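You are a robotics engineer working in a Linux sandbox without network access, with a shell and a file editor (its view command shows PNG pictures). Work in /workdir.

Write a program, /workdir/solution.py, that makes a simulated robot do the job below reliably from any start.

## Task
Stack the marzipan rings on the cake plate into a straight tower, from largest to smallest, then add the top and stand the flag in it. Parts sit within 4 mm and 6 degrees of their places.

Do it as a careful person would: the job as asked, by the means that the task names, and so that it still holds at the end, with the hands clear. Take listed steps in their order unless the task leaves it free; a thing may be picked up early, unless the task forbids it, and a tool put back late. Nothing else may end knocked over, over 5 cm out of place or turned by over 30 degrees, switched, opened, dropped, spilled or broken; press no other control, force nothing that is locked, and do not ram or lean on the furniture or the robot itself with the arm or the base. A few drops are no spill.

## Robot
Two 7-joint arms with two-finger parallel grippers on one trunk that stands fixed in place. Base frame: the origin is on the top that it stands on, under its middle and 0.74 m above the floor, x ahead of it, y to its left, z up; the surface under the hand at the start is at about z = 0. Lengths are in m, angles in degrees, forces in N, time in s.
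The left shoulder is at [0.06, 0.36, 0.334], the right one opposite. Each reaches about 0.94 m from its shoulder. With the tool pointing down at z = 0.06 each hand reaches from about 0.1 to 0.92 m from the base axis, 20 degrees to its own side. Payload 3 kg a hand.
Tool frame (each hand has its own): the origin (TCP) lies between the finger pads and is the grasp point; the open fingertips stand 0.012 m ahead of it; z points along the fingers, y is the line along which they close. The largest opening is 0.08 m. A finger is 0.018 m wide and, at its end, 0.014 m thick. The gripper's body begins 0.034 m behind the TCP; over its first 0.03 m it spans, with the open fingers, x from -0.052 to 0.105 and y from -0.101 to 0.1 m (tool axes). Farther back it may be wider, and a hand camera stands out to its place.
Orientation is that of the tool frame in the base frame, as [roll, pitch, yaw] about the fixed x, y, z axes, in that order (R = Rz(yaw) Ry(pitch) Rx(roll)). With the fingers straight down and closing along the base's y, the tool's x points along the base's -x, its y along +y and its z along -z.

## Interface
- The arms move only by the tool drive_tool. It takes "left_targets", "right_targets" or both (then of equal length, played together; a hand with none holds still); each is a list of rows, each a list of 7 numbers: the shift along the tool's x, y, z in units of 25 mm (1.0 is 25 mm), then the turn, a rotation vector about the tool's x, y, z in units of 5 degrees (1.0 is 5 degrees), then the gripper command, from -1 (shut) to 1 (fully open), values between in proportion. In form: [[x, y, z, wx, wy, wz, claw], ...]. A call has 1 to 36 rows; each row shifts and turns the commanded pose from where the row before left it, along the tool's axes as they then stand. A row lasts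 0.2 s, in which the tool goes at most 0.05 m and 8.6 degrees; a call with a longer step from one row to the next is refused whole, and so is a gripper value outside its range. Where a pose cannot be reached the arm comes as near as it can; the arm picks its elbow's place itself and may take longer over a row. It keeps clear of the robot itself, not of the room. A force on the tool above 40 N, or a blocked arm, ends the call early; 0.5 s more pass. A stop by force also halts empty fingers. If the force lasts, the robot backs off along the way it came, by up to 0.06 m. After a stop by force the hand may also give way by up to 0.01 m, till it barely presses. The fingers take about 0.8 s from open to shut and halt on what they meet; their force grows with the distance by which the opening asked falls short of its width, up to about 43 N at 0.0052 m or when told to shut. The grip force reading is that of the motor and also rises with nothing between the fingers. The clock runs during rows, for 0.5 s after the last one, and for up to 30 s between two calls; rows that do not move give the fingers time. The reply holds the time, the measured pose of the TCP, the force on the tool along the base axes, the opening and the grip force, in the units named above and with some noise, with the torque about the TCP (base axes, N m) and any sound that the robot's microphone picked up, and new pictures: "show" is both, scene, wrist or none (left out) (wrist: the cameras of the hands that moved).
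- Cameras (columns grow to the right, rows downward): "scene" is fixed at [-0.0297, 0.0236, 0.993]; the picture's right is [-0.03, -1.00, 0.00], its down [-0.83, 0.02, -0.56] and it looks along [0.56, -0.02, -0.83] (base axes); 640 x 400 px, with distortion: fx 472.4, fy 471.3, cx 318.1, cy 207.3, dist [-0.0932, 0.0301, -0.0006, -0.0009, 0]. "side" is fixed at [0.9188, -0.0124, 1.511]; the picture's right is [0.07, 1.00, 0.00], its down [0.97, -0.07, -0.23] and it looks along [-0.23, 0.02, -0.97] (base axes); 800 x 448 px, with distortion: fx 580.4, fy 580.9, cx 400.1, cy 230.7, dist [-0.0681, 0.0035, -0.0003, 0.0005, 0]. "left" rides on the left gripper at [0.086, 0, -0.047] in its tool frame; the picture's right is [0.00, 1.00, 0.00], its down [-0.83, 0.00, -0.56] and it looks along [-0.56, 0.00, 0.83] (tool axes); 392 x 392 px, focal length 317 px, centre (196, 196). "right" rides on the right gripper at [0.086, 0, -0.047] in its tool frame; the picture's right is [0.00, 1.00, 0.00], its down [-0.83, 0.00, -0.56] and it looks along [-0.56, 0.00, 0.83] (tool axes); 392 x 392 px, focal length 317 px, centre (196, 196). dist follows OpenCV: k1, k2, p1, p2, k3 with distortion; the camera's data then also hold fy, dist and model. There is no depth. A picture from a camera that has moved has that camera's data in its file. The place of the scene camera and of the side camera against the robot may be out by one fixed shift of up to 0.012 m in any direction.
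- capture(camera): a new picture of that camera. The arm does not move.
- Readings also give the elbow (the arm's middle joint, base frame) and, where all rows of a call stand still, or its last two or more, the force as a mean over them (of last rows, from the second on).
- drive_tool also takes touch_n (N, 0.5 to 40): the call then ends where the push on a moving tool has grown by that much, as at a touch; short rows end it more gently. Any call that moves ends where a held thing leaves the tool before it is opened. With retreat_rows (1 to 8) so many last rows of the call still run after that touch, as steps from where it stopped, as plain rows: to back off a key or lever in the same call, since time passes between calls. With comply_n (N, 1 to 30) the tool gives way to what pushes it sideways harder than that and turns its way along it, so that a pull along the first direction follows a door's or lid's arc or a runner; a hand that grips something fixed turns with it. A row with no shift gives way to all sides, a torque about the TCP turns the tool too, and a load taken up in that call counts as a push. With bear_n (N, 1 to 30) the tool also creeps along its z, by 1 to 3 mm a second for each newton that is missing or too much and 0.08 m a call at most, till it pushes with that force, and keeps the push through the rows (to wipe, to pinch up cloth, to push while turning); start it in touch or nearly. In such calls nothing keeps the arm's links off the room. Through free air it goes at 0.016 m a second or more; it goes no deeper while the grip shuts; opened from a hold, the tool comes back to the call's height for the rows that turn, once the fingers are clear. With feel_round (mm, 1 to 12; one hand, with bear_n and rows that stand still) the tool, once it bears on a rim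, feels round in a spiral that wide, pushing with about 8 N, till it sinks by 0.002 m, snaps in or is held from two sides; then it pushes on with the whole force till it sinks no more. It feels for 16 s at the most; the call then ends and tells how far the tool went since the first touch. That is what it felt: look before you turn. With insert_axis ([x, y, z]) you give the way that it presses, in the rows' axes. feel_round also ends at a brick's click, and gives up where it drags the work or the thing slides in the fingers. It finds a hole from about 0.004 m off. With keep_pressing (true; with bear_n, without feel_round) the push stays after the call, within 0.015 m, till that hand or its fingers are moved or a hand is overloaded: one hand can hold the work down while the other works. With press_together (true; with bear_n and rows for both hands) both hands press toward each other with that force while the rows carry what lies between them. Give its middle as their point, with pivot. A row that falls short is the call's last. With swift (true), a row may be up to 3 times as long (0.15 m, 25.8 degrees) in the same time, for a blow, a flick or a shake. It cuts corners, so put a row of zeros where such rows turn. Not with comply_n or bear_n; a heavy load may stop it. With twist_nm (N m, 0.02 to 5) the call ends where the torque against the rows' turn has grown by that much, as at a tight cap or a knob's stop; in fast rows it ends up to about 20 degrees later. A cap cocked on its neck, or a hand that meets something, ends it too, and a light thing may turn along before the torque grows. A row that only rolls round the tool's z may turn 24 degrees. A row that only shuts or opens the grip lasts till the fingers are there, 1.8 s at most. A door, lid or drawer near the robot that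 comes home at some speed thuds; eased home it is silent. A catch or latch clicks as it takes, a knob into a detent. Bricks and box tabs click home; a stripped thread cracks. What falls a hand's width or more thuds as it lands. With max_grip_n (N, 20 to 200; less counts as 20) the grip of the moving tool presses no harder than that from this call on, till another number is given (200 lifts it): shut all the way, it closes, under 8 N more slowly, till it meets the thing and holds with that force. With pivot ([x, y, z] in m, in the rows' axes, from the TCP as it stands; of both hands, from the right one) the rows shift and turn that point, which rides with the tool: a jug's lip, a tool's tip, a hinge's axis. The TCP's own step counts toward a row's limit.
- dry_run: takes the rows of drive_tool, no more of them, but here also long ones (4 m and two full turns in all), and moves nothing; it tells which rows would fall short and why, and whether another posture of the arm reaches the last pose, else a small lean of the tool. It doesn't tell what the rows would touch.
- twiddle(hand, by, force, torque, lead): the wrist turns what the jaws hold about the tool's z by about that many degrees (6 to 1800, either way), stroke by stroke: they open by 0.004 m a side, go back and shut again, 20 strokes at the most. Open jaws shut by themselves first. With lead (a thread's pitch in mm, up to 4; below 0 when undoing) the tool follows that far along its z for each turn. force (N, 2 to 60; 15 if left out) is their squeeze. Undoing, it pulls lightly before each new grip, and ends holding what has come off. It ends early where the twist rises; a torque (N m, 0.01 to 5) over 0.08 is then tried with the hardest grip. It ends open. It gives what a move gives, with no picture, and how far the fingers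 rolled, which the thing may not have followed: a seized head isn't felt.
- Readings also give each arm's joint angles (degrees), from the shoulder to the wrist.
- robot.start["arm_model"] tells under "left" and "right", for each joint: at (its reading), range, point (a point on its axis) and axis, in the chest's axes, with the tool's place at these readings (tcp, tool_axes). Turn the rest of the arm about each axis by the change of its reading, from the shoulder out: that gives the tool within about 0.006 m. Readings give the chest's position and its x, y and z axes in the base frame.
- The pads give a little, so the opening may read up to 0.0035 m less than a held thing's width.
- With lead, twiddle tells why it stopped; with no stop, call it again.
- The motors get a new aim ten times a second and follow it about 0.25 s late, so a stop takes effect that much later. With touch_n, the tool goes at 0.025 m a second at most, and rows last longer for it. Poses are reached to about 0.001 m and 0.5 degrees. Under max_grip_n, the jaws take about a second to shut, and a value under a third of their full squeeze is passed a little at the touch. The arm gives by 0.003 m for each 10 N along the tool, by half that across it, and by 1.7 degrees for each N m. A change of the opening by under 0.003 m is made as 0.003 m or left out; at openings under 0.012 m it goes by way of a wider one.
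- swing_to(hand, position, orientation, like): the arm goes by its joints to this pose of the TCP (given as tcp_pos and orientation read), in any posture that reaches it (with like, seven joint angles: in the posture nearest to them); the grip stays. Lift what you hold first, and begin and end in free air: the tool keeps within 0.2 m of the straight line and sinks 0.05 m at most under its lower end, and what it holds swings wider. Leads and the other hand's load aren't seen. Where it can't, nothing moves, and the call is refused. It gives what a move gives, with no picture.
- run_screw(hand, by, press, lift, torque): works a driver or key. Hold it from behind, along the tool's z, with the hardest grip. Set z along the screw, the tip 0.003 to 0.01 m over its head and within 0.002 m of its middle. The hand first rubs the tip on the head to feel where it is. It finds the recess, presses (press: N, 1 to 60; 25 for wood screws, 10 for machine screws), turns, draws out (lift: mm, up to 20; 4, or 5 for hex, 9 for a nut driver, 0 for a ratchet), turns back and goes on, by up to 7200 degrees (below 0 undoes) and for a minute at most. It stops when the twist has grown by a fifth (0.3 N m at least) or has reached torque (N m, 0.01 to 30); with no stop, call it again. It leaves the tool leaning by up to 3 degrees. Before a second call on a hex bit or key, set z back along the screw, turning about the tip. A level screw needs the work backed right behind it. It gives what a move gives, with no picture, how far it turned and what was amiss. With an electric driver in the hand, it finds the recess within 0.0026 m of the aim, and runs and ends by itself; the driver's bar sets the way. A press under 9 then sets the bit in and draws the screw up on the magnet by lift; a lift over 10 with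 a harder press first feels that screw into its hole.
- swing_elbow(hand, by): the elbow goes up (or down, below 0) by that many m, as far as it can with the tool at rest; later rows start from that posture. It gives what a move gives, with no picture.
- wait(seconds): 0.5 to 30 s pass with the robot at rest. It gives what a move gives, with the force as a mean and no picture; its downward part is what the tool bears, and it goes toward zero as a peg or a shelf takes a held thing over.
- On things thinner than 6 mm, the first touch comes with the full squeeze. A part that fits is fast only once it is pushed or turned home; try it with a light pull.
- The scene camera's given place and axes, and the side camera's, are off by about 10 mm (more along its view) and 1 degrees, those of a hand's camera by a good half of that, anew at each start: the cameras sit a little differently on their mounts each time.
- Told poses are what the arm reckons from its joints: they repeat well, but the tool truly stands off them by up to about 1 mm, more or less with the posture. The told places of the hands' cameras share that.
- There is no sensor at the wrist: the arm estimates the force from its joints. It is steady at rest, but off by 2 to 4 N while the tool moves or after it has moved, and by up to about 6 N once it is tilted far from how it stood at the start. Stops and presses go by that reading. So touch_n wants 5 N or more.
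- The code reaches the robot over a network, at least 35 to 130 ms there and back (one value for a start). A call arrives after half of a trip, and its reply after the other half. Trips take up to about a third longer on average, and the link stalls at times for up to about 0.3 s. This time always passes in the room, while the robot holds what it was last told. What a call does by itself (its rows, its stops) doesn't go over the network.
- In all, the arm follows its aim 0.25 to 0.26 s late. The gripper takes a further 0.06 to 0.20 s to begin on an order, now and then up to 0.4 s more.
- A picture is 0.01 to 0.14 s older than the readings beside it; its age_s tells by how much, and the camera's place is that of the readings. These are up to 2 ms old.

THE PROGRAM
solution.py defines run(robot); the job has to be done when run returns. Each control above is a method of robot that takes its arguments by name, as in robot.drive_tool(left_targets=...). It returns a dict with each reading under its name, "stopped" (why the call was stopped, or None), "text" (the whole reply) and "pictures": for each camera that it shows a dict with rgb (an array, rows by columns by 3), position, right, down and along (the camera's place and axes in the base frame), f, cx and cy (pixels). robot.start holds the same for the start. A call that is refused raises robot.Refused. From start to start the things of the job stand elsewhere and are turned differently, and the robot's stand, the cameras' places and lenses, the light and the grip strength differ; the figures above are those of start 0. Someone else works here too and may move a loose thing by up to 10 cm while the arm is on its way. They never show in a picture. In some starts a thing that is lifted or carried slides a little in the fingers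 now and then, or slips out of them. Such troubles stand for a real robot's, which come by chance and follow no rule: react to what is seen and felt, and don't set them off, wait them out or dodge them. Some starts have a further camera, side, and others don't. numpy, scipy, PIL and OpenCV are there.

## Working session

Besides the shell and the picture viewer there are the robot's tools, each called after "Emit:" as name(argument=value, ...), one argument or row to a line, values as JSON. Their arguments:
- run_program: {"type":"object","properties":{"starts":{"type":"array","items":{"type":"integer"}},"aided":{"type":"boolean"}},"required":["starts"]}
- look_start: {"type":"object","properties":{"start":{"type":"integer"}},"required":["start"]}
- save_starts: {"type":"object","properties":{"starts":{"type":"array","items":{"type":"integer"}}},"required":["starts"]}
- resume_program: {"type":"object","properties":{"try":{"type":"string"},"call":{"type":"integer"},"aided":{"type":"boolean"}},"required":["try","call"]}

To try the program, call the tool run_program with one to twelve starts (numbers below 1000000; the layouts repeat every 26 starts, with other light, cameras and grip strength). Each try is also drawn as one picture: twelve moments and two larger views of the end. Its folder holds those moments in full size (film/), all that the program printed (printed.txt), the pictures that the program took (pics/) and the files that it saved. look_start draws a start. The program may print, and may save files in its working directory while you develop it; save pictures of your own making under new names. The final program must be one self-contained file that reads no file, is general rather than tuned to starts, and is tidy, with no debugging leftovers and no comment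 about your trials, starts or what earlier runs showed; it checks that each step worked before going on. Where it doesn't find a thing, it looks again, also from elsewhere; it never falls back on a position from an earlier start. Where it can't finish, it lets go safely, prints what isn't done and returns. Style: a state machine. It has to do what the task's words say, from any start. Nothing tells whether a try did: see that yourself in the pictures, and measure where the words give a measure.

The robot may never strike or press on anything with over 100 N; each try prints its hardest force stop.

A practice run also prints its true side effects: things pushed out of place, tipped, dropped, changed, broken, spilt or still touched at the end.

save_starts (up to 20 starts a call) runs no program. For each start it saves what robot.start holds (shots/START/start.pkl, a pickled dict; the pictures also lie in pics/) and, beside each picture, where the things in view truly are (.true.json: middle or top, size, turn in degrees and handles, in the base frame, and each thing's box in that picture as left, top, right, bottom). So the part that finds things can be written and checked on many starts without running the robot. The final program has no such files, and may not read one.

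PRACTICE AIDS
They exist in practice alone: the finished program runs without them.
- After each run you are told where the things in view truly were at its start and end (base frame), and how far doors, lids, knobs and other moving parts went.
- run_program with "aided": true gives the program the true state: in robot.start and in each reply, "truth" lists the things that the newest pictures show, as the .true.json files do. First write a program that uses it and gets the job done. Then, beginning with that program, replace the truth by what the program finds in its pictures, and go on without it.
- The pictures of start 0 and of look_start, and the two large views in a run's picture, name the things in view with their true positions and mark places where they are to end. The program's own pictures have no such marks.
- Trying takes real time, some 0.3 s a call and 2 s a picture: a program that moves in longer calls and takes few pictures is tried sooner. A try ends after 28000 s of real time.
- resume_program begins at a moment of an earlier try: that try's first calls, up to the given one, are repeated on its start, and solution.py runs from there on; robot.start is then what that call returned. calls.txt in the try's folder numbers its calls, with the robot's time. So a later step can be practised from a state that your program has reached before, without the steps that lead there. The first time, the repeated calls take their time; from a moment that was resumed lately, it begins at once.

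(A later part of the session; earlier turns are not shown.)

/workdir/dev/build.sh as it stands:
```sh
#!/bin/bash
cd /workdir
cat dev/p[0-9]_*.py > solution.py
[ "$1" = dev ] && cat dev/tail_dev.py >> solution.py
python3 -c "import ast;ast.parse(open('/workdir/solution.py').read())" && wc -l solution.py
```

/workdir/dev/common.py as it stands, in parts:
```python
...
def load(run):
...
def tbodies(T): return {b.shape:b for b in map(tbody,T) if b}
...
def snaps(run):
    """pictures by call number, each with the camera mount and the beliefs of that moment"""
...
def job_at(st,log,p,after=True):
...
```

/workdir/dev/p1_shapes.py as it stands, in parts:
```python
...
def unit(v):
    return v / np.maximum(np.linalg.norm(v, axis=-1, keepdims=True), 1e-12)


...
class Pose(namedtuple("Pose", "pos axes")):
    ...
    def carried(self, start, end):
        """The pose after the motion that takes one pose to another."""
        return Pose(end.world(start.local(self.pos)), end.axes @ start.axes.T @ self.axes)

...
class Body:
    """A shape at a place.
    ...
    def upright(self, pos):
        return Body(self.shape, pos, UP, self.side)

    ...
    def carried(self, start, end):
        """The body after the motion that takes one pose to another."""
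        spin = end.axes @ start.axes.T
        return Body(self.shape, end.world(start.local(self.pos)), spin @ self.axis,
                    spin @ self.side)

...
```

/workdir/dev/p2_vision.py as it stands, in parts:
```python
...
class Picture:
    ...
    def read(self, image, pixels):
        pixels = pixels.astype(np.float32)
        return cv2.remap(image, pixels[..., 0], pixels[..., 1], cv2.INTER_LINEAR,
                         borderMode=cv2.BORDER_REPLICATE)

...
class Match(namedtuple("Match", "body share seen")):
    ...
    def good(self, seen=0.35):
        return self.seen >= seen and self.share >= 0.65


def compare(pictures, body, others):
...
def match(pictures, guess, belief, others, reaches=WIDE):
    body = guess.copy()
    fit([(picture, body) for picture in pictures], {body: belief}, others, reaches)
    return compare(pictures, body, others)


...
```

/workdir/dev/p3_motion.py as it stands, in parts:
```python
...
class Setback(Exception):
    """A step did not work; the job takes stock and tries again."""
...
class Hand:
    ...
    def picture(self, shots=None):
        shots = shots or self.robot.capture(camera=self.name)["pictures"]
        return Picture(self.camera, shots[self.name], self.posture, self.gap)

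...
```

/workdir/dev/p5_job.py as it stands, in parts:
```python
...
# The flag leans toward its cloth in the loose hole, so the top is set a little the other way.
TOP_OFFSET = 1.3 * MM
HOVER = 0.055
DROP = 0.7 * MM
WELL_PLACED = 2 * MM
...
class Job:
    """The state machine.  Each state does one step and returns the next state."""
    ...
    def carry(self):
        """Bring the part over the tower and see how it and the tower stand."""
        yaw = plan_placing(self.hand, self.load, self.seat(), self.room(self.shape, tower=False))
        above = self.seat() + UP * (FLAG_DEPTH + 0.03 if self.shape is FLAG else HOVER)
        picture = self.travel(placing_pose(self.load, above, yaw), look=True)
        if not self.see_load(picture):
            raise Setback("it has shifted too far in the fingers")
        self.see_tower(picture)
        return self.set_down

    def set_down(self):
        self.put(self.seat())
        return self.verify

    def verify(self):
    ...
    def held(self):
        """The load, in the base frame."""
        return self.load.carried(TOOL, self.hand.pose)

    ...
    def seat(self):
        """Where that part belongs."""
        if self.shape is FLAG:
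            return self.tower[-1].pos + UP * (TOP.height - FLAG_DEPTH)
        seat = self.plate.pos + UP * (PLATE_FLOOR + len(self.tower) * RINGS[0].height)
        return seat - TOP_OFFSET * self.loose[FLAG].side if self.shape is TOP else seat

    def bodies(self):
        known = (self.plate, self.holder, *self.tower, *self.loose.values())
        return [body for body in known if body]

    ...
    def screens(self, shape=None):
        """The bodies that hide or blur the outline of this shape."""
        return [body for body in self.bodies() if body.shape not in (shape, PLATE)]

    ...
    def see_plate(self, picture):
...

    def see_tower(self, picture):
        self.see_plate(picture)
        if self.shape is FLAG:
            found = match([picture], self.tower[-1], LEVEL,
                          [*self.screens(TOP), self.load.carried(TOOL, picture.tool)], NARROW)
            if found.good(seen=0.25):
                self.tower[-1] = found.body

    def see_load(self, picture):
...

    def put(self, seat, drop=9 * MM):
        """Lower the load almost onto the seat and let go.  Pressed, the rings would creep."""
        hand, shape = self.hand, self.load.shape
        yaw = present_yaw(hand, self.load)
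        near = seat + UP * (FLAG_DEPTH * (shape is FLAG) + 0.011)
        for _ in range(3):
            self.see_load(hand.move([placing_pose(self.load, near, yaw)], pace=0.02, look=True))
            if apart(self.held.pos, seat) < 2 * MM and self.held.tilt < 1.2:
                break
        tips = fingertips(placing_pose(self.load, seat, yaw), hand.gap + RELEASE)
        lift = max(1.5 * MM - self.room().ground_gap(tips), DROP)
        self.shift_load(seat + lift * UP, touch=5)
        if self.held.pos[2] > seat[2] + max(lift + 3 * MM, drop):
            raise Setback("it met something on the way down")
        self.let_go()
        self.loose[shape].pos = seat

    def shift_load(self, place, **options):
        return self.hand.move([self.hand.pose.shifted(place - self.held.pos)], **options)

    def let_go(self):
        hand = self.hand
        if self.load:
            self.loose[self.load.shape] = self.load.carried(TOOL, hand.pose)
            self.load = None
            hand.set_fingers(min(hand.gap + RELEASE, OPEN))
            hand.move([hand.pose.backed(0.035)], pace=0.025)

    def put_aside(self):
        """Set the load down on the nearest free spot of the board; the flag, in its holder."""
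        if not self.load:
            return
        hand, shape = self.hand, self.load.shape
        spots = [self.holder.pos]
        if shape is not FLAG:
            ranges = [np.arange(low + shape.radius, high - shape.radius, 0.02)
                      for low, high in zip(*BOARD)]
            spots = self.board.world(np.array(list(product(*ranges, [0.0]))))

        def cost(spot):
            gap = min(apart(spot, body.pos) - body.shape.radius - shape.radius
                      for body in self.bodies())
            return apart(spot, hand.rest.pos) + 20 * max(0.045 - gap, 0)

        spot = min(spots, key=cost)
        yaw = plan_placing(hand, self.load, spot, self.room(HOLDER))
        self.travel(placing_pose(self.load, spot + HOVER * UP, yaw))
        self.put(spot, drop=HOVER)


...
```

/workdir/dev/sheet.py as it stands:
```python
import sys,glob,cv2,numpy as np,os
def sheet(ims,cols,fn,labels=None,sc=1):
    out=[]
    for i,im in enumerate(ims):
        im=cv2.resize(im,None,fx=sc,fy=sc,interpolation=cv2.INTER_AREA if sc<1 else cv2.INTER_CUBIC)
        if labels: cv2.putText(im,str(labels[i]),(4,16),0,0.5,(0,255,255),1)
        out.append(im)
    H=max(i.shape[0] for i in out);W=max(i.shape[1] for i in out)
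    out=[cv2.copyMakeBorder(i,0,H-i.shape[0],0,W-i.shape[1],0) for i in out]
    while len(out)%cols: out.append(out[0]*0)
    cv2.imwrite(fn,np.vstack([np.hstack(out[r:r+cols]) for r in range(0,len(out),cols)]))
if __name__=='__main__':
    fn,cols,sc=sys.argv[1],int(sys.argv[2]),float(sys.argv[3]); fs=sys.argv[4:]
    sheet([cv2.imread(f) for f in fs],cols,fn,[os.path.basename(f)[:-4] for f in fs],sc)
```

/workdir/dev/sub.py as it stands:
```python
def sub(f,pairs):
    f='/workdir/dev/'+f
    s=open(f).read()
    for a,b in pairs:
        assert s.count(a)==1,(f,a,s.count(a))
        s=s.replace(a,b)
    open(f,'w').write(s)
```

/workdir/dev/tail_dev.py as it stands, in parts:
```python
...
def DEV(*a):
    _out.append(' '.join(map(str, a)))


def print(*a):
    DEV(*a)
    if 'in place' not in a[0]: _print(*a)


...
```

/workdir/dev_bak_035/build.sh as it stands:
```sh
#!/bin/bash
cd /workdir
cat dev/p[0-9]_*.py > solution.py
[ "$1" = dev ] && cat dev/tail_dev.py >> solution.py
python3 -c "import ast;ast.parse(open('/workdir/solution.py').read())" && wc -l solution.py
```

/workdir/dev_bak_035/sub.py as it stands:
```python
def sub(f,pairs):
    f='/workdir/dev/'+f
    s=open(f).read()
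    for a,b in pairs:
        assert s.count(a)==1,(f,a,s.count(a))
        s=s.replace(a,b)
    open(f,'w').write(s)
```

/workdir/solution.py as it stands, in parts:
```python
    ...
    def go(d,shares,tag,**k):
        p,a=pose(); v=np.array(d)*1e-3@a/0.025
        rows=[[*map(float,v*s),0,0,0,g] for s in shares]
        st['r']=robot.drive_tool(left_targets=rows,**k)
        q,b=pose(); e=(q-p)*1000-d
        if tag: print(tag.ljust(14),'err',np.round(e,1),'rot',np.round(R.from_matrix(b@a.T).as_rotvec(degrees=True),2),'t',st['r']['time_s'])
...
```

Emit:
resume_program(
  try="026_start71",
  call=168,
  aided=true,
)

```text
start 71: the program ran to its end; ended at 441 s after 28 calls; force stops 0; side effects: rc flag is still touched; picture: runs/036_start71/film.png
truly, at the start (base frame, m): blue-rimmed cake plate middle [0.473, 0.014, 0.02], turned 88.0 degrees; marzipan ring middle [0.337, -0.341, 0.019], turned 169.0 degrees; marzipan ring middle [0.434, 0.201, 0.02], turned 88.0 degrees; marzipan ring middle [0.569, -0.405, 0.02], turned 178.0 degrees; marzipan ring middle [0.369, 0.406, 0.02], turned -164.0 degrees; marzipan ring middle [0.413, -0.164, 0.02], turned 88.0 degrees; marzipan ring middle [0.56, 0.386, 0.02], turned -87.0 degrees; marzipan ring middle [0.567, -0.193, 0.02], turned 88.0 degrees; marzipan ring middle [0.681, 0.245, 0.02], turned -81.0 degrees; marzipan ring middle [0.679, -0.233, 0.02], turned -15.0 degrees; marzipan ring middle [0.666, 0.367, 0.02], turned 130.0 degrees; marzipan top middle [0.669, -0.059, 0.024], turned -154.0 degrees; cake flag middle [0.645, 0.08, 0.064], turned 88.0 degrees; cake board middle [0.518, 0.013, 0.013], turned 88.0 degrees
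truly, at the end (base frame, m): blue-rimmed cake plate middle [0.473, 0.014, 0.02], turned 88.0 degrees; marzipan ring middle [0.473, 0.014, 0.031], turned 139.0 degrees; marzipan ring middle [0.472, 0.013, 0.048], turned 103.0 degrees; marzipan ring middle [0.473, 0.013, 0.065], turned 176.0 degrees; marzipan ring middle [0.472, 0.014, 0.082], turned -164.0 degrees; marzipan ring middle [0.473, 0.014, 0.099], turned 89.0 degrees; marzipan ring middle [0.473, 0.014, 0.116], turned -87.0 degrees; marzipan ring middle [0.473, 0.014, 0.133], turned 88.0 degrees; marzipan ring middle [0.473, 0.015, 0.15], turned -83.0 degrees; marzipan ring middle [0.473, 0.012, 0.167], turned -15.0 degrees; marzipan ring middle [0.473, 0.015, 0.184], turned 129.0 degrees; marzipan top middle [0.473, 0.012, 0.205], turned -155.0 degrees; cake flag middle [0.474, 0.035, 0.301], turned 87.0 degrees; cake board middle [0.518, 0.013, 0.013], turned 88.0 degrees; ring cake leaflet middle [0.171, 0.037, 0.133], turned 92.0 degrees
truly, parts that move: settle lid turns from 0 (shut) to 97 (open) degrees: -0 at the start, -0 to -0 on the way, -0 at the end
up             err [-0.3  0.2  0.3] rot [ 0.03 -0.09  0.  ] t 404.7
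near           err [-0.3  0.1 -0.2] rot [0. 0. 0.] t 406.4
touch          err [-0.3 -0.4  0.7] rot [-0.03  0.09 -0.  ] t 408.8
 rest          err [ 0.  -0.1  0.1] rot [ 0.03 -0.09  0.  ] t 409.7
 rest          err [0.  0.1 0. ] rot [0. 0. 0.] t 410.7
up             err [ 0.1  0.7 -0.7] rot [0. 0. 0.] t 412.4
near           err [-0.2 -0.2  0.2] rot [0. 0. 0.] t 414.2
touch          err [-0.3 -0.8  0.4] rot [-0.03  0.09 -0.  ] t 416.6
 rest          err [0.1 0.  0.2] rot [ 0.03 -0.09  0.  ] t 417.5
 rest          err [0. 0. 0.] rot [0. 0. 0.] t 418.5
up             err [ 0.   0.3 -0.1] rot [0. 0. 0.] t 420.2
near           err [-0.1 -0.3 -0.5] rot [-0.03  0.09 -0.  ] t 422.0
plain          err [ 0.1 -0.2  0.1] rot [0. 0. 0.] t 423.8
 rest          err [0.1 0.  0.2] rot [ 0.03 -0.09  0.  ] t 424.7
up             err [-0.2  0.9  0.2] rot [0. 0. 0.] t 426.5
near           err [ 0.2  0.  -0.5] rot [-0.03  0.09 -0.  ] t 428.2
step           err [ 0.2 -0.1 -0.2] rot [0. 0. 0.] t 429.4
step           err [ 0.4 -0.1 -0.1] rot [0. 0. 0.] t 430.6
step           err [-0.1  0.   0.5] rot [ 0.03 -0.09  0.  ] t 431.7
step           err [-0.8 -0.4 -0.5] rot [ 0.06  0.13 -0.  ] t 432.9
fine [1, 0]    err [ 0.4 -0.1  0.1] rot [-0.06 -0.13  0.  ] t 433.8
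fine [1, 0]    err [-1.1  0.   0.1] rot [0. 0. 0.] t 434.8
fine [-1, 0]   err [1. 0. 0.] rot [0. 0. 0.] t 435.8
fine [-0.5, 0] err [0.3 0.4 0.3] rot [-0.03  0.09 -0.  ] t 436.7
fine [0, 1]    err [-0.7  0.   0. ] rot [ 0.03 -0.09  0.  ] t 437.7
fine [0, -1]   err [0.7 0.1 0. ] rot [0. 0. 0.] t 438.6
fine [0, 0.5]  err [ 0.  -0.5  0. ] rot [0. 0. 0.] t 439.6
fine [0, 0.5]  err [-0.9  0.3  0.2] rot [0. 0. 0.] t 440.5
```

```bash
cd /workdir; cat dev/p2_vision.py | sed -n 1,330p
```

```text
# -------------------------------------------------------------------- vision

CHANNELS = {
    "red": lambda r, g, b: r,
    "green": lambda r, g, b: g,
    "warmth": lambda r, g, b: r - b,
    "white": lambda r, g, b: 3 * r - 2 * b,
    "icing": lambda r, g, b: b / (r + 30),
    "straw": lambda r, g, b: r + g - b,
    "brass": lambda r, g, b: -200 * b / (g + 10),
    "cloth": lambda r, g, b: r - 2 * g + b / 2,
}


# The tool's pose as told, and how it shifts and turns with each of the first six joints.
Posture = namedtuple("Posture", "told screws")


class Picture:
    """A hand camera's picture.  Its pose follows the calibration of that camera."""

    def __init__(self, camera, shot, posture, gap):
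        self.camera, self.gap = camera, gap
        axes = Camera.axes_of(shot) @ camera.told.axes.T
        self.posture = Posture(Pose(posture.told.pos, axes), posture.screws)
        self.focal, self.centre = shot["f"], np.array([shot["cx"], shot["cy"]]) - 0.5
        self.rgb = np.asarray(shot["rgb"], dtype=np.float32)
        self.size = np.array(self.rgb.shape[1::-1])
        self.crusts = {}

    @property
    def tool(self):
        return self.camera.tool(self.posture)

    @property
    def pose(self):
        tool, mount = self.tool, self.camera.mount
        return Pose(tool.world(mount.pos), tool.axes @ mount.axes)

    def project(self, points):
        """Pixels and depths of points."""
        local = self.pose.local(points)
        depth = np.maximum(local[..., 2], 0.01)
        return self.centre + self.focal * local[..., :2] / depth[..., None], depth

    def rays(self, step):
        """Lines of sight through a grid of pixels, by rows and columns."""
        pixels = np.stack(np.meshgrid(*(np.arange(0, n, step) for n in self.size)), axis=-1)
        local = np.dstack([(pixels - self.centre) / self.focal, np.ones(pixels.shape[:2])])
        return local @ self.pose.axes.T

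    def channel(self, name, depth):
        """Warmth is red less blue; crust is warmth with the icing lines filled in."""
        if name == "colour":
            return self.rgb
        if name != "crust":
            return np.ascontiguousarray(CHANNELS[name](*np.moveaxis(self.rgb, -1, 0)))
        warmth = self.channel("warmth", depth)
        width = (int(2.5 * MM * self.focal / depth) | 1) + 2
        if width not in self.crusts:
            disc = cv2.getStructuringElement(cv2.MORPH_ELLIPSE, (width, width))
            self.crusts[width] = cv2.morphologyEx(warmth, cv2.MORPH_CLOSE, disc)
        return self.crusts[width]

    def shows(self, points, border=3):
        """Which points lie inside the picture and clear of the fingers."""
        pixels, depth = self.project(points)
        seen = ((pixels > border) & (pixels < self.size - 1 - border)).all(axis=-1) & (depth > 0.02)
        eye = self.camera.mount.pos
        rays = self.tool.local(points) - eye
        rays[np.abs(rays) < 1e-9] = 1e-9
        margin = self.camera.doubt + 1.5 * MM
        for mirror in ([1, 1, 1], [1, -1, 1]):
            for low, high in finger_boxes(self.gap):
                near = (np.subtract(low, margin) - eye * mirror) / (rays * mirror)
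                far = (np.add(high, margin) - eye * mirror) / (rays * mirror)
                seen &= np.minimum(near, far).max(axis=-1) > np.maximum(near, far).min(axis=-1)
        return seen

    def overlooks(self, body):
        """Whether the body is seen steeply enough to be measured."""
        return angle_between(unit(self.pose.pos - body.middle), body.axis) < 50

    def lines_up(self, one, other):
        """Whether two bodies lie on about the same line of sight."""
        eye = self.pose.pos
        return np.linalg.norm(np.cross(unit(one.middle - eye), other.middle - eye)) < 0.02

    def read(self, image, pixels):
        pixels = pixels.astype(np.float32)
        return cv2.remap(image, pixels[..., 0], pixels[..., 1], cv2.INTER_LINEAR,
                         borderMode=cv2.BORDER_REPLICATE)

    def from_above(self, channel, z, cell):
        """The channel on the level plane at z: (values with NaN where unseen, places)."""
        eye = self.pose.pos
        ahead = self.pose.axes[:, 2]
        depth = (eye[2] - z) / max(-ahead[2], 0.5)
        steps = np.arange(-0.85 * depth, 0.85 * depth, cell)
        places = np.stack(np.meshgrid(steps, steps, [0.0], indexing="ij"), axis=-1)[:, :, 0]
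        places += eye + depth * ahead
        places[..., 2] = z
        image = cv2.GaussianBlur(self.channel(channel, depth), (0, 0),
                                 0.4 * cell * self.focal / depth)
        values = self.read(image, self.project(places)[0])
        values[~self.shows(places, 0)] = np.nan
        return values, places


JOINT_SPREAD = 0.2
TOOL_SPREAD = 0.6


class Camera:
    """A hand camera's mount as told, and twelve errors: the mount's pose and the joints' zeros."""

    def __init__(self, tool, shot):
        self.told = Pose(tool.local(np.array(shot["position"])), tool.axes.T @ self.axes_of(shot))
        self.errors = np.zeros(12)
        self.doubt = 6 * MM

    @property
    def mount(self):
        return Pose(self.told.world(self.errors[:3]), self.told.axes @ rotation(self.errors[3:6]))

    def tool(self, posture):
        shift, spin = (self.errors[6:] @ posture.screws).reshape(2, 3)
        return Pose(posture.told.pos + shift, rotation(spin) @ posture.told.axes)

    @staticmethod
    def stiffness(postures):
        """How firmly the errors are held to zero.  The joints' errors nearly cancel at the tool."""
        spread = np.repeat([10 * MM, np.radians(0.8), np.radians(JOINT_SPREAD)], [3, 3, 6])
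        stiffness = np.diag(spread ** -2.0)
        shifts = [posture.screws[:, :3] / (TOOL_SPREAD * MM) for posture in postures]
        stiffness[6:, 6:] += np.mean([shift @ shift.T for shift in shifts], axis=0)
        return stiffness

    @staticmethod
    def axes_of(shot):
        axes = np.stack([shot["right"], shot["down"], shot["along"]], axis=1)
        return Rotation.from_matrix(axes).as_matrix()


Edges = namedtuple("Edges", "points normals pixels found seen")
EDGE_STEP = 20
EDGE_BLOOM = 0.4


def find_edges(picture, body, others, reach):
    """Search the picture across the body's outlines, up to `reach` to either side."""
    eye, axes = picture.pose
    results = [(np.zeros((0, 3)), np.zeros((0, 2)), np.zeros((0, 2)), np.zeros(0, dtype=bool))]
    total = 0
    for outline, points, normals in body.outlines(eye):
        total += len(points)
        keep = picture.shows(points)
        for other in others:
            if not outline.stark or other.middle[2] > body.middle[2] - 8 * MM:
                keep &= ~other.covers(eye, points + MM * normals, 1.2 * MM)
        if not keep.any():
            continue
        points, normals = points[keep], unit((normals[keep] @ axes)[:, :2])
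        pixels, depth = picture.project(points)
        depth = np.median(depth)
        span = max(2.5, reach * picture.focal / depth)
        offsets = np.arange(-round(2 * span) - 3, round(2 * span) + 4) / 2
        lines = pixels[:, None] + offsets[:, None] * normals[:, None]
        along = (normals[:, ::-1] * [1, -1])[:, None]
        image = picture.channel(outline.channel, depth)
        values = sum(picture.read(image, lines + k * along) for k in (-0.8, 0, 0.8)) / 3
        steps = values[:, :-6] - values[:, 6:]
        sharp = steps + values[:, 2:-4] - values[:, 4:-2]
        if outline.channel == "colour":
            steps, sharp = (np.linalg.norm(v, axis=-1) for v in (steps, sharp))
        offsets = offsets[3:-3]
        peaks = (sharp[:, 1:-1] >= sharp[:, :-2]) & (sharp[:, 1:-1] > sharp[:, 2:])
        liking = peaks * sharp[:, 1:-1] * np.exp(-0.6 * (offsets[1:-1] / span) ** 2)
        rows, best = np.arange(len(points)), liking.argmax(axis=1) + 1
        before, at, after = (sharp[rows, best + k] for k in (-1, 0, 1))
        shift = offsets[best] + 0.25 * (before - after) / np.minimum(before - 2 * at + after, -1e-6)
        found = (liking.max(axis=1) > 0) & (steps[rows, best] > EDGE_STEP)
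        results.append((body.frame.local(points), normals,
                        pixels + np.where(found, shift - EDGE_BLOOM, 0)[:, None] * normals, found))
    points, normals, pixels, found = map(np.concatenate, zip(*results))
    return Edges(points, normals, pixels, found, len(points) / total)


def edge_misses(picture, body, edges):
    """Miss of each edge point, in units of its usual scatter, and that unit in pixels."""
    pixels, depth = picture.project(body.frame.world(edges.points))
    scatter = np.hypot(0.5, 0.3 * MM * picture.focal / depth)
    return ((pixels - edges.pixels) * edges.normals).sum(axis=1) / scatter, scatter


class Match(namedtuple("Match", "body share seen")):
    """`seen` is how much of the outline was in view, `share` how much of that was there."""

    @property
    def merit(self):
        return self.share * min(self.seen / 0.25, 1)

    def good(self, seen=0.35):
        return self.seen >= seen and self.share >= 0.65


def compare(pictures, body, others):
    hits, seen = [], 0
    for picture in pictures:
        edges = find_edges(picture, body, others, 1.5 * MM)
        hits.extend(edges.found & (np.abs(edge_misses(picture, body, edges)[0]) < 2.2))
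        seen += edges.seen
    return Match(body, sum(hits) / max(len(hits), 1), seen)


# What is known of a body beforehand: the spreads along three axes of its point at the
# height `pivot`, and of its tilt about these axes.
Belief = namedtuple("Belief", "shift tilt pivot axes", defaults=(0, np.eye(3)))
LEVEL = Belief((0.03, 0.03, 0.5 * MM), (0.3, 0.3, 0.3))
LOOSE = Belief((0.03, 0.03, 6 * MM), (12, 12, 12))
NEARBY = Belief((3 * MM, 3 * MM, MM), (1, 1, 1))
STACKED = Belief((4 * MM, 4 * MM, 0.3 * MM), (0.2, 0.2, 0.2))
PRESENTED = Belief((4 * MM, 4 * MM, 4 * MM), (8, 8, 8))
STANDING = Belief((MM, MM, 1.5 * MM), (4, 4, 4))
WIDEST = np.array([16, 12, 8, 5, 3, 1.5, 1.5]) * MM
WIDE = np.array([8, 5, 3, 1.5, 1.5]) * MM
NARROW = np.array([4, 2, 1.5]) * MM
SHARED_ERROR = 3


def fit(sightings, beliefs, others=(), reaches=WIDE, camera=None):
    """Move bodies, and calibrate a camera if given, till outlines and edges agree.

    `sightings` are (picture, body) pairs; `beliefs` maps each body to its Belief.
    """
    slots = {body: slice(6 * i, 6 * i + 6) for i, body in enumerate(beliefs)}
    believed = {body: body.copy() for body in beliefs}
    size = 6 * len(beliefs) + (12 if camera else 0)
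    for reach in reaches:
        measured = [(picture, body, find_edges(picture, body,
                                               [o for o in others if o is not body], reach))
                    for picture, body in sightings]
        for _ in range(3):
            normal, pull = np.zeros((size, size)), np.zeros(size)
            for picture, body, edges in measured:
                misses, scatter = edge_misses(picture, body, edges)
                points = body.frame.world(edges.points)
                local = picture.pose.local(points)
                across = (edges.normals * local[:, :2]).sum(axis=1) / local[:, 2]
                slope = np.column_stack([edges.normals, -across])
                slope *= (picture.focal / local[:, 2] / scatter)[:, None]
                in_base = slope @ picture.pose.axes.T
                rows = np.zeros((len(points), size))
                rows[:, slots[body]] = np.hstack([in_base, np.cross(points - body.pos, in_base)])
                if camera:
                    told, screws = picture.posture
                    by_tool = np.hstack([in_base, np.cross(points - told.pos, in_base)])
                    rows[:, -12:] = -np.hstack([slope, np.cross(local, slope), by_tool @ screws.T])
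                weights = edges.found / (1 + (misses * MM / reach) ** 2) / SHARED_ERROR ** 2
                normal += rows.T @ (rows * weights[:, None])
                pull -= rows.T @ (misses * weights)
            for body, belief in beliefs.items():
                axes = np.kron(np.eye(2), belief.axes)
                spread = np.concatenate([belief.shift, np.radians(belief.tilt)])
                lever = np.eye(6)
                lever[:3, 3:] = np.cross(belief.pivot * body.axis, np.eye(3))
                stiffness = lever.T @ axes @ np.diag(spread ** -2.0) @ axes.T @ lever
                drift = np.concatenate([body.pos - believed[body].pos,
                                        np.cross(believed[body].axis, body.axis)])
                normal[slots[body], slots[body]] += stiffness
                pull[slots[body]] -= stiffness @ drift
            if camera:
                stiffness = camera.stiffness([picture.posture for picture, _ in sightings])
                normal[-12:, -12:] += stiffness
                pull[-12:] -= stiffness @ camera.errors
            step = np.linalg.solve(normal, pull)
            for body, slot in slots.items():
                body.pos = body.pos + step[slot][:3]
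                body.axis = rotation(step[slot][3:]) @ body.axis
            if camera:
                camera.errors = camera.errors + step[-12:]


def match(pictures, guess, belief, others, reaches=WIDE):
    body = guess.copy()
    fit([(picture, body) for picture in pictures], {body: belief}, others, reaches)
    return compare(pictures, body, others)


def best_match(pictures, guesses, belief, others, reaches=WIDE):
    """Fit from one guess after another, till one of them leaves no doubt."""
    best = None
    for guess in guesses:
        found = match(pictures, guess, belief, others, reaches)
        if not best or found.merit > best.merit + 0.04:
            best = found
        if best.share > 0.88:
            break
    return best


def match_loose(pictures, guess, others):
    """Fit a part that may lean.  The smaller it is, the farther it leans over an edge."""
    shape = guess.shape
    if shape is FLAG:
        guesses = [guess.upright(guess.pos).swung(0.07 * hinge, 0) for hinge in spokes(6)]
        return best_match(pictures, [guess, *guesses], STANDING, others)
    found = match(pictures, guess, LOOSE, others)
    if found.share > 0.8 or shape.radius > 0.035:
        return found
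    lower = guess.upright(guess.middle - UP * (shape.height / 2 + 4 * MM))
    guesses = [lower.swung(hinge * 9 * MM / shape.radius, shape.height / 2) for hinge in spokes(6)]
    return best_match(pictures, [found.body, *guesses], LOOSE, others, WIDEST[1:])


def match_holder(pictures, guess):
    guesses = [guess.upright(guess.pos + out * radius)
               for radius in (0.011, 0.022) for out in spokes(round(radius / 0.0018))]
    return best_match(pictures, [guess, *guesses], LEVEL, ())


def match_held(picture, load, pivot, others):
    """Fit the top or the flag, which may have slid or swung in the fingers since the grip."""
    body = load.carried(TOOL, picture.tool)
    belief = Belief((0.7 * MM, 0.7 * MM, 3 * MM), (0.7, 0.7, 1), pivot, picture.tool.axes)
    found = match([picture], body, belief, others, WIDE[1:])
    if body.shape is TOP and found.share > 0.75:
        return found
    guesses = [body.swung(np.radians(swing) * picture.tool.axes[:, 1], pivot)
               for swing in sorted(range(-40, 41, 4), key=abs)]
```

```bash
cd /workdir; cp -r dev dev_bak_036; cd dev; cat > _e.py <<'E'
from sub import sub
sub('p5_job.py',[
("""TOP_OFFSET = 1.3 * MM
""","""TOP_OFFSET = 1.3 * MM
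POLE_PLAY = 1 * MM
"""),
("""        self.put(self.seat())
        return self.verify
""","""        self.lower(self.seat())
        return self.centre_top if self.shape is FLAG else self.release

    def centre_top(self):
        \"\"\"The pole can nudge the top on its way in.  It also serves to ease the top back.\"\"\"
        for _ in range(3):
            self.see_tower(self.hand.picture())
            miss = (self.plate.pos - TOP_OFFSET * self.held.side - self.seat()) * [1, 1, 0]
            if np.linalg.norm(miss) < POLE_PLAY:
                break
            self.shift_load(self.seat() + DROP * UP + miss + POLE_PLAY * unit(miss), touch=5)
        return self.release

    def release(self):
        self.let_go(self.seat())
        return self.verify
"""),
("""    def put(self, seat, drop=9 * MM):
        \"\"\"Lower the load almost onto the seat and let go.  Pressed, the rings would creep.\"\"\"
""","""    def lower(self, seat, drop=9 * MM):
        \"\"\"Lower the load almost onto the seat.  Pressed, the rings would creep.\"\"\"
"""),
("""            raise Setback("it met something on the way down")
        self.let_go()
        self.loose[shape].pos = seat
""","""            raise Setback("it met something on the way down")
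"""),
("""    def let_go(self):
        hand = self.hand
        if self.load:
            self.loose[self.load.shape] = self.load.carried(TOOL, hand.pose)
            self.load = None
""","""    def let_go(self, seat=None):
        hand = self.hand
        if self.load:
            part, self.load = self.held, None
            part.pos = part.pos if seat is None else seat
            self.loose[part.shape] = part
"""),
("""        self.put(spot, drop=HOVER)
""","""        self.lower(spot, drop=HOVER)
        self.let_go(spot)
"""),
])
E
python3 _e.py; cat > extra_top.py <<'E'

_st = Job.see_tower
def _see(self, picture):
    _st(self, picture)
    if self.shape is FLAG:
        f = compare([picture], self.tower[-1], [*self.screens(TOP), self.load.carried(TOOL, picture.tool)])
        miss = (self.plate.pos - TOP_OFFSET * self.held.side - self.seat())[:2] * 1000
        print(f"miss {np.round(miss, 1)} pole-top {np.round((self.held.pos - self.seat())[:2] * 1000, 1)} share {f.share:.2f} seen {f.seen:.2f}")
Job.see_tower = _see
E
cd ..; grep -n "survey\|inspect.* flag" runs/026_start71/dev.txt | cut -c1-60;  grep -n "inspect.* flag" runs/027_start82/dev.txt runs/026_start66/dev.txt runs/027_start81/dev.txt runs/027_start78/dev.txt| cut -c1-90; python3 dev/resume.py 026_start71 162 dev/extra_top.py
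```

```text
193:   [158] t=368.1 cpu=0.2 survey/look/travel flag r 9 p=[
194:   [159] t=371.5 cpu=0.1 survey/look/travel flag r 14 p=
195:   [160] t=375.0 cpu=0.1 survey/look/travel flag r 14 p=
196:survey 145 mm ring [-0.1  0.3] 0.77 0.81
197:survey 135 mm ring [-0.7 -0.6] 0.58 0.13
198:survey 125 mm ring [-0.1 -0.7] 0.83 0.15
199:survey 115 mm ring [-0.9  0.2] 0.87 0.18
200:survey 105 mm ring [-0.2  0.1] 0.69 0.21
201:survey 95 mm ring [-0.4 -0. ] 0.56 0.22
202:survey 85 mm ring [ 0.4 -0.1] 0.72 0.23
203:survey 75 mm ring [-0.7  0.7] 0.6 0.26
204:survey 65 mm ring [ 0.9 -1. ] 0.67 0.27
205:survey 55 mm ring [ 0.4 -0.1] 0.39 0.53
206:survey top [-0.1 -2.1] 0.91 2.13
207:   [161] t=382.6 cpu=1.4 inspect/look/use/travel flag r 
208:   [162] t=385.1 cpu=0.0 inspect/look/use flag r swing_t
209:   [163] t=388.4 cpu=0.1 inspect/look/travel flag l 13 p
210:   [164] t=390.1 cpu=0.2 inspect/travel flag l 5 p=[0.64
runs/027_start82/dev.txt:231:   [177] t=436.1 cpu=0.9 inspect/look/use/travel flag r 25 p=
runs/027_start82/dev.txt:232:   [178] t=439.3 cpu=0.1 inspect/look/travel flag l 13 p=[0.6
runs/027_start82/dev.txt:233:   [179] t=441.1 cpu=0.2 inspect/travel flag l 5 p=[0.6937, 0
runs/026_start66/dev.txt:203:   [158] t=373.9 cpu=1.5 inspect/look/use/travel flag l 25 p=
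runs/026_start66/dev.txt:204:   [159] t=376.1 cpu=0.0 inspect/look/use flag l swing_to p=[
runs/026_start66/dev.txt:205:   [160] t=379.3 cpu=0.1 inspect/look/travel flag r 13 p=[0.6
runs/026_start66/dev.txt:206:   [161] t=381.1 cpu=0.2 inspect/travel flag r 5 p=[0.6913, -
runs/027_start81/dev.txt:217:   [169] t=403.6 cpu=1.3 inspect/look/travel flag l 19 p=[0.6
runs/027_start81/dev.txt:218:   [170] t=405.3 cpu=0.2 inspect/travel flag l swing_elbow p=
runs/027_start81/dev.txt:219:   [171] t=406.9 cpu=0.0 inspect/travel flag l 5 p=[0.6421, 0
runs/027_start78/dev.txt:223:   [174] t=433.0 cpu=1.0 inspect/look/travel flag r 17 p=[0.6
runs/027_start78/dev.txt:224:   [175] t=434.7 cpu=0.1 inspect/travel flag r 5 p=[0.6343, 0
inspect/look/use flag -> inspect/look/travel flag
```

Emit:
resume_program(
  try="026_start71",
  call=162,
  aided=true,
)

```text
start 71: the program ran to its end; ended at 422 s after 16 calls; force stops 0; side effects: none; picture: runs/037_start71/film.png
truly, at the start (base frame, m): blue-rimmed cake plate middle [0.473, 0.014, 0.02], turned 88.0 degrees; marzipan ring middle [0.337, -0.341, 0.019], turned 169.0 degrees; marzipan ring middle [0.434, 0.201, 0.02], turned 88.0 degrees; marzipan ring middle [0.569, -0.405, 0.02], turned 178.0 degrees; marzipan ring middle [0.369, 0.406, 0.02], turned -164.0 degrees; marzipan ring middle [0.413, -0.164, 0.02], turned 88.0 degrees; marzipan ring middle [0.56, 0.386, 0.02], turned -87.0 degrees; marzipan ring middle [0.567, -0.193, 0.02], turned 88.0 degrees; marzipan ring middle [0.681, 0.245, 0.02], turned -81.0 degrees; marzipan ring middle [0.679, -0.233, 0.02], turned -15.0 degrees; marzipan ring middle [0.666, 0.367, 0.02], turned 130.0 degrees; marzipan top middle [0.669, -0.059,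 0.024], turned -154.0 degrees; cake flag middle [0.645, 0.08, 0.064], turned 88.0 degrees; cake board middle [0.518, 0.013, 0.013], turned 88.0 degrees
truly, at the end (base frame, m): blue-rimmed cake plate middle [0.473, 0.014, 0.02], turned 88.0 degrees; marzipan ring middle [0.473, 0.014, 0.031], turned 139.0 degrees; marzipan ring middle [0.472, 0.013, 0.048], turned 103.0 degrees; marzipan ring middle [0.473, 0.013, 0.065], turned 176.0 degrees; marzipan ring middle [0.472, 0.014, 0.082], turned -164.0 degrees; marzipan ring middle [0.473, 0.014, 0.099], turned 89.0 degrees; marzipan ring middle [0.473, 0.014, 0.116], turned -87.0 degrees; marzipan ring middle [0.473, 0.014, 0.133], turned 88.0 degrees; marzipan ring middle [0.473, 0.015, 0.15], turned -83.0 degrees; marzipan ring middle [0.473, 0.013, 0.167], turned -15.0 degrees; marzipan ring middle [0.473, 0.015, 0.184], turned 129.0 degrees; marzipan top middle [0.474, 0.014, 0.205], turned -155.0 degrees; cake flag middle [0.475, 0.038, 0.248], turned 88.0 degrees
truly, parts that move: settle lid turns from 0 (shut) to 97 (open) degrees: -0 at the start, -0 to -0 on the way, -0 at the end
miss [0.8 1.6] pole-top [-1.   1.3] share 0.85 seen 0.69
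miss [0.5 1.5] pole-top [ 0.1 -0.1] share 0.79 seen 0.44
miss [-0.1 -0.4] pole-top [0.2 0.1] share 0.76 seen 0.43
The tower is complete.
```

```bash
cd /workdir; cat > /tmp/top4.py <<'E'
exec(open('/workdir/dev/common.py').read())
import glob
A=[]
for d in sorted(sum((glob.glob(f'/workdir/runs/{r}*') for r in sys.argv[1:]),[])):
    run=os.path.basename(d)
    if not os.path.exists(d+'/dev.txt') or 'complete' not in open(d+'/dev.txt').read(): continue
    P=snaps(run); st,log=pickle.load(open(f'{d}/log.pkl','rb'))
    Ts={};T={}
    for tag,r in log:
        T=dict(T); T.update(tbodies(r.get('truth') or [])); Ts[r['snap']['n']]=T
    tr=lambda n:(Ts[n][TOP].pos-Ts[n][PLATE].pos)[:2]*1000
    def est(n):
        p=P[n]; j=job_at(st,log,p); ld=[p.load.carried(TOOL,p.tool)] if p.load else []
        pl=match([p],j.plate,Belief((3*MM,3*MM,.1*MM),LEVEL.tilt),j.screens()+ld)
        tp=match([p],j.tower[10].upright(np.r_[j.tower[10].pos[:2],BOARD_HEIGHT+PLATE_FLOOR+.17]),LEVEL,j.screens(TOP)+ld,NARROW)
        return (tp.body.pos-pl.body.pos)[:2]*1000-tr(n)
    try:
        vt=[n for n in P if P[n].tag.startswith('verify') and P[n].tag.endswith(' top')][-1]
        sv=[n for n in P if P[n].tag.startswith('survey')][-3:]
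        cf=[n for n in P if P[n].tag.startswith('carry') and P[n].tag.endswith(' flag')][-1]
        vf=[n for n in P if P[n].tag.startswith('verify') and P[n].tag.endswith(' flag')][-2:]
    except IndexError: continue
    j=job_at(st,log,P[sv[-1]]); bodies=[Body(b.shape,b.pos,b.axis) for b in (j.plate,*j.tower)]
    fit(list(product([P[n] for n in sv],bodies)),dict.fromkeys(bodies,STACKED),bodies[1:]+list(j.loose.values()))
    s=(bodies[-1].pos-bodies[0].pos)[:2]*1000-tr(sv[-1])
    row=[*est(vt),*s,*est(cf),*(est(vf[0])+est(vf[1]))/2]; A.append(row)
    print(run,P[vt].hand[0],P[cf].hand[0],np.array(row).round(1),'true',tr(vt),tr(vf[1]))
A=np.array(A); print('verify survey carry verify-flag'); print(A.mean(0)); print(np.sqrt((A**2).mean(0)))
E
python3 /tmp/top4.py 024 025 026 027
```

```text
024_start62 r r [ 0.2  0.4 -0.4 -0.1 -0.3  0.5 -0.   1.2] true [ 0. -2.] [ 0. -4.]
024_start63 l l [-1.2 -0.7 -1.6 -0.6 -1.3 -0.5 -0.7 -0.1] true [1. 0.] [0. 0.]
024_start65 r l [ 0.1 -0.5  0.  -0.2  0.1 -0.8 -0.3  0.1] true [0. 0.] [0. 0.]
025_start60 r r [-0.4  0.2 -0.4  0.3 -0.4  0.1 -0.3 -0.6] true [ 0. -2.] [ 0. -3.]
025_start61 r r [ 0.  -0.5 -0.2 -0.5 -0.  -0.5  0.5 -0.4] true [ 0. -1.] [-1. -1.]
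026_start66 l r [-0.2 -0.6 -1.1 -0.1 -0.4  0.6 -0.5 -0.1] true [ 1. -1.] [1. 0.]
026_start67 l l [-0.2 -0.9 -0.6 -0.9 -0.4 -0.7 -0.3 -0.2] true [0. 0.] [ 0. -1.]
026_start68 r l [ 1.   0.6  0.2  0.3  0.2  0.2 -0.3 -0. ] true [-1. -2.] [ 0. -2.]
026_start69 l l [ 0.2  0.1  0.  -0.4  0.   0.1 -0.4  0.3] true [ 0. -1.] [ 0. -1.]
026_start70 r r [ 0.3 -0.7  0.3 -0.1  0.3 -0.6  0.5 -0.9] true [-2.  0.] [-2.  0.]
026_start71 r l [ 0.3  0.2 -0.1 -0.1 -0.8 -1.1 -1.3 -0.6] true [ 0. -2.] [ 0. -3.]
026_start72 l l [-0.3 -0.1  0.2 -0.3 -0.1 -0.2  0.  -0.8] true [ 0. -1.] [0. 0.]
026_start76 l l [ 0.7 -0.2  0.7 -0.1  0.6 -0.3  0.6  0.1] true [ 0. -1.] [ 0. -1.]
027_start64 r l [-0.2  0.6 -0.   0.6 -0.6  0.4 -0.5 -0.3] true [ 1. -1.] [1. 0.]
027_start75 l l [-0.5 -0.6 -0.2 -0.1 -0.6 -0.5 -0.4 -0.6] true [ 1. -2.] [ 1. -2.]
027_start77 l r [ 0.1 -1.2  0.1 -0.5 -0.   0.4  0.   0. ] true [ 0. -1.] [ 0. -1.]
027_start78 r r [-0.2  0.1 -0.4  0.1 -0.4  0.1  0.3  0.4] true [ 0. -2.] [ 0. -3.]
027_start79 r l [ 0.5 -0.4  0.5 -0.3  0.2  0.5  0.4  0.6] true [ 0. -1.] [ 0. -1.]
027_start80 l r [ 0.1 -0.4 -0.1 -0.5 -0.3 -0.2 -0.2 -0.3] true [ 0. -2.] [ 0. -2.]
027_start81 l l [-0.5 -0.9 -0.6 -0.8 -0.4 -0.9 -0.1 -0.2] true [0. 0.] [0. 0.]
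027_start82 r l [-0.2  0.3 -0.4  0.1 -0.9 -0.6 -0.7  0.3] true [ 1. -2.] [ 1. -3.]
verify survey carry verify-flag
[-0.03 -0.25 -0.19 -0.2  -0.27 -0.2  -0.17 -0.1 ]
[0.46 0.55 0.54 0.41 0.52 0.54 0.48 0.5 ]
```

```bash
cd /workdir/dev; cat > _e.py <<'E'
from sub import sub
sub('p5_job.py',[
("""POLE_PLAY = 1 * MM
""","""TOP_LEEWAY = 0.9 * MM
"""),
("""        for _ in range(3):
            self.see_tower(self.hand.picture())
            miss = (self.plate.pos - TOP_OFFSET * self.held.side - self.seat()) * [1, 1, 0]
            if np.linalg.norm(miss) < POLE_PLAY:
                break
            self.shift_load(self.seat() + DROP * UP + miss + POLE_PLAY * unit(miss), touch=5)
""","""        for _ in range(4):
            seen = self.see_top(self.hand.picture())
            miss = (self.plate.pos - TOP_OFFSET * self.held.side - self.seat()) * [1, 1, 0]
            if not seen or not TOP_LEEWAY < np.linalg.norm(miss) < 6 * MM:
                break
            self.shift_load(self.held.pos + miss, touch=5)
"""),
("""        self.see_tower(picture)
        return self.set_down
""","""        if self.shape is FLAG:
            self.see_top(picture)
        else:
            self.see_plate(picture)
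        return self.set_down
"""),
("""    def see_tower(self, picture):
        self.see_plate(picture)
        if self.shape is FLAG:
            found = match([picture], self.tower[-1], LEVEL,
                          [*self.screens(TOP), self.load.carried(TOOL, picture.tool)], NARROW)
            if found.good(seen=0.25):
                self.tower[-1] = found.body
""","""    def see_top(self, picture):
        \"\"\"See where the top stands under the flag; return whether that could be made out.\"\"\"
        self.see_plate(picture)
        found = match([picture], self.tower[-1], LEVEL,
                      [*self.screens(TOP), self.load.carried(TOOL, picture.tool)], NARROW)
        if found.good(seen=0.25):
            self.tower[-1] = found.body
        return found.good(seen=0.25)
"""),
])
E
python3 _e.py; cat > extra_top.py <<'E'

_st = Job.see_top
def _see(self, picture):
    ok = _st(self, picture)
    f = compare([picture], self.tower[-1], [*self.screens(TOP), self.load.carried(TOOL, picture.tool)])
    miss = (self.plate.pos - TOP_OFFSET * self.held.side - self.seat())[:2] * 1000
    DEV(f"miss {np.round(miss, 1)} pole-top {np.round((self.held.pos - self.seat())[:2] * 1000, 1)} share {f.share:.2f} seen {f.seen:.2f} {ok}")
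    return ok
Job.see_top = _see
E
cd ..; dev/build.sh dev; cat dev/extra_top.py >> solution.py
```

```text
1932 solution.py
```

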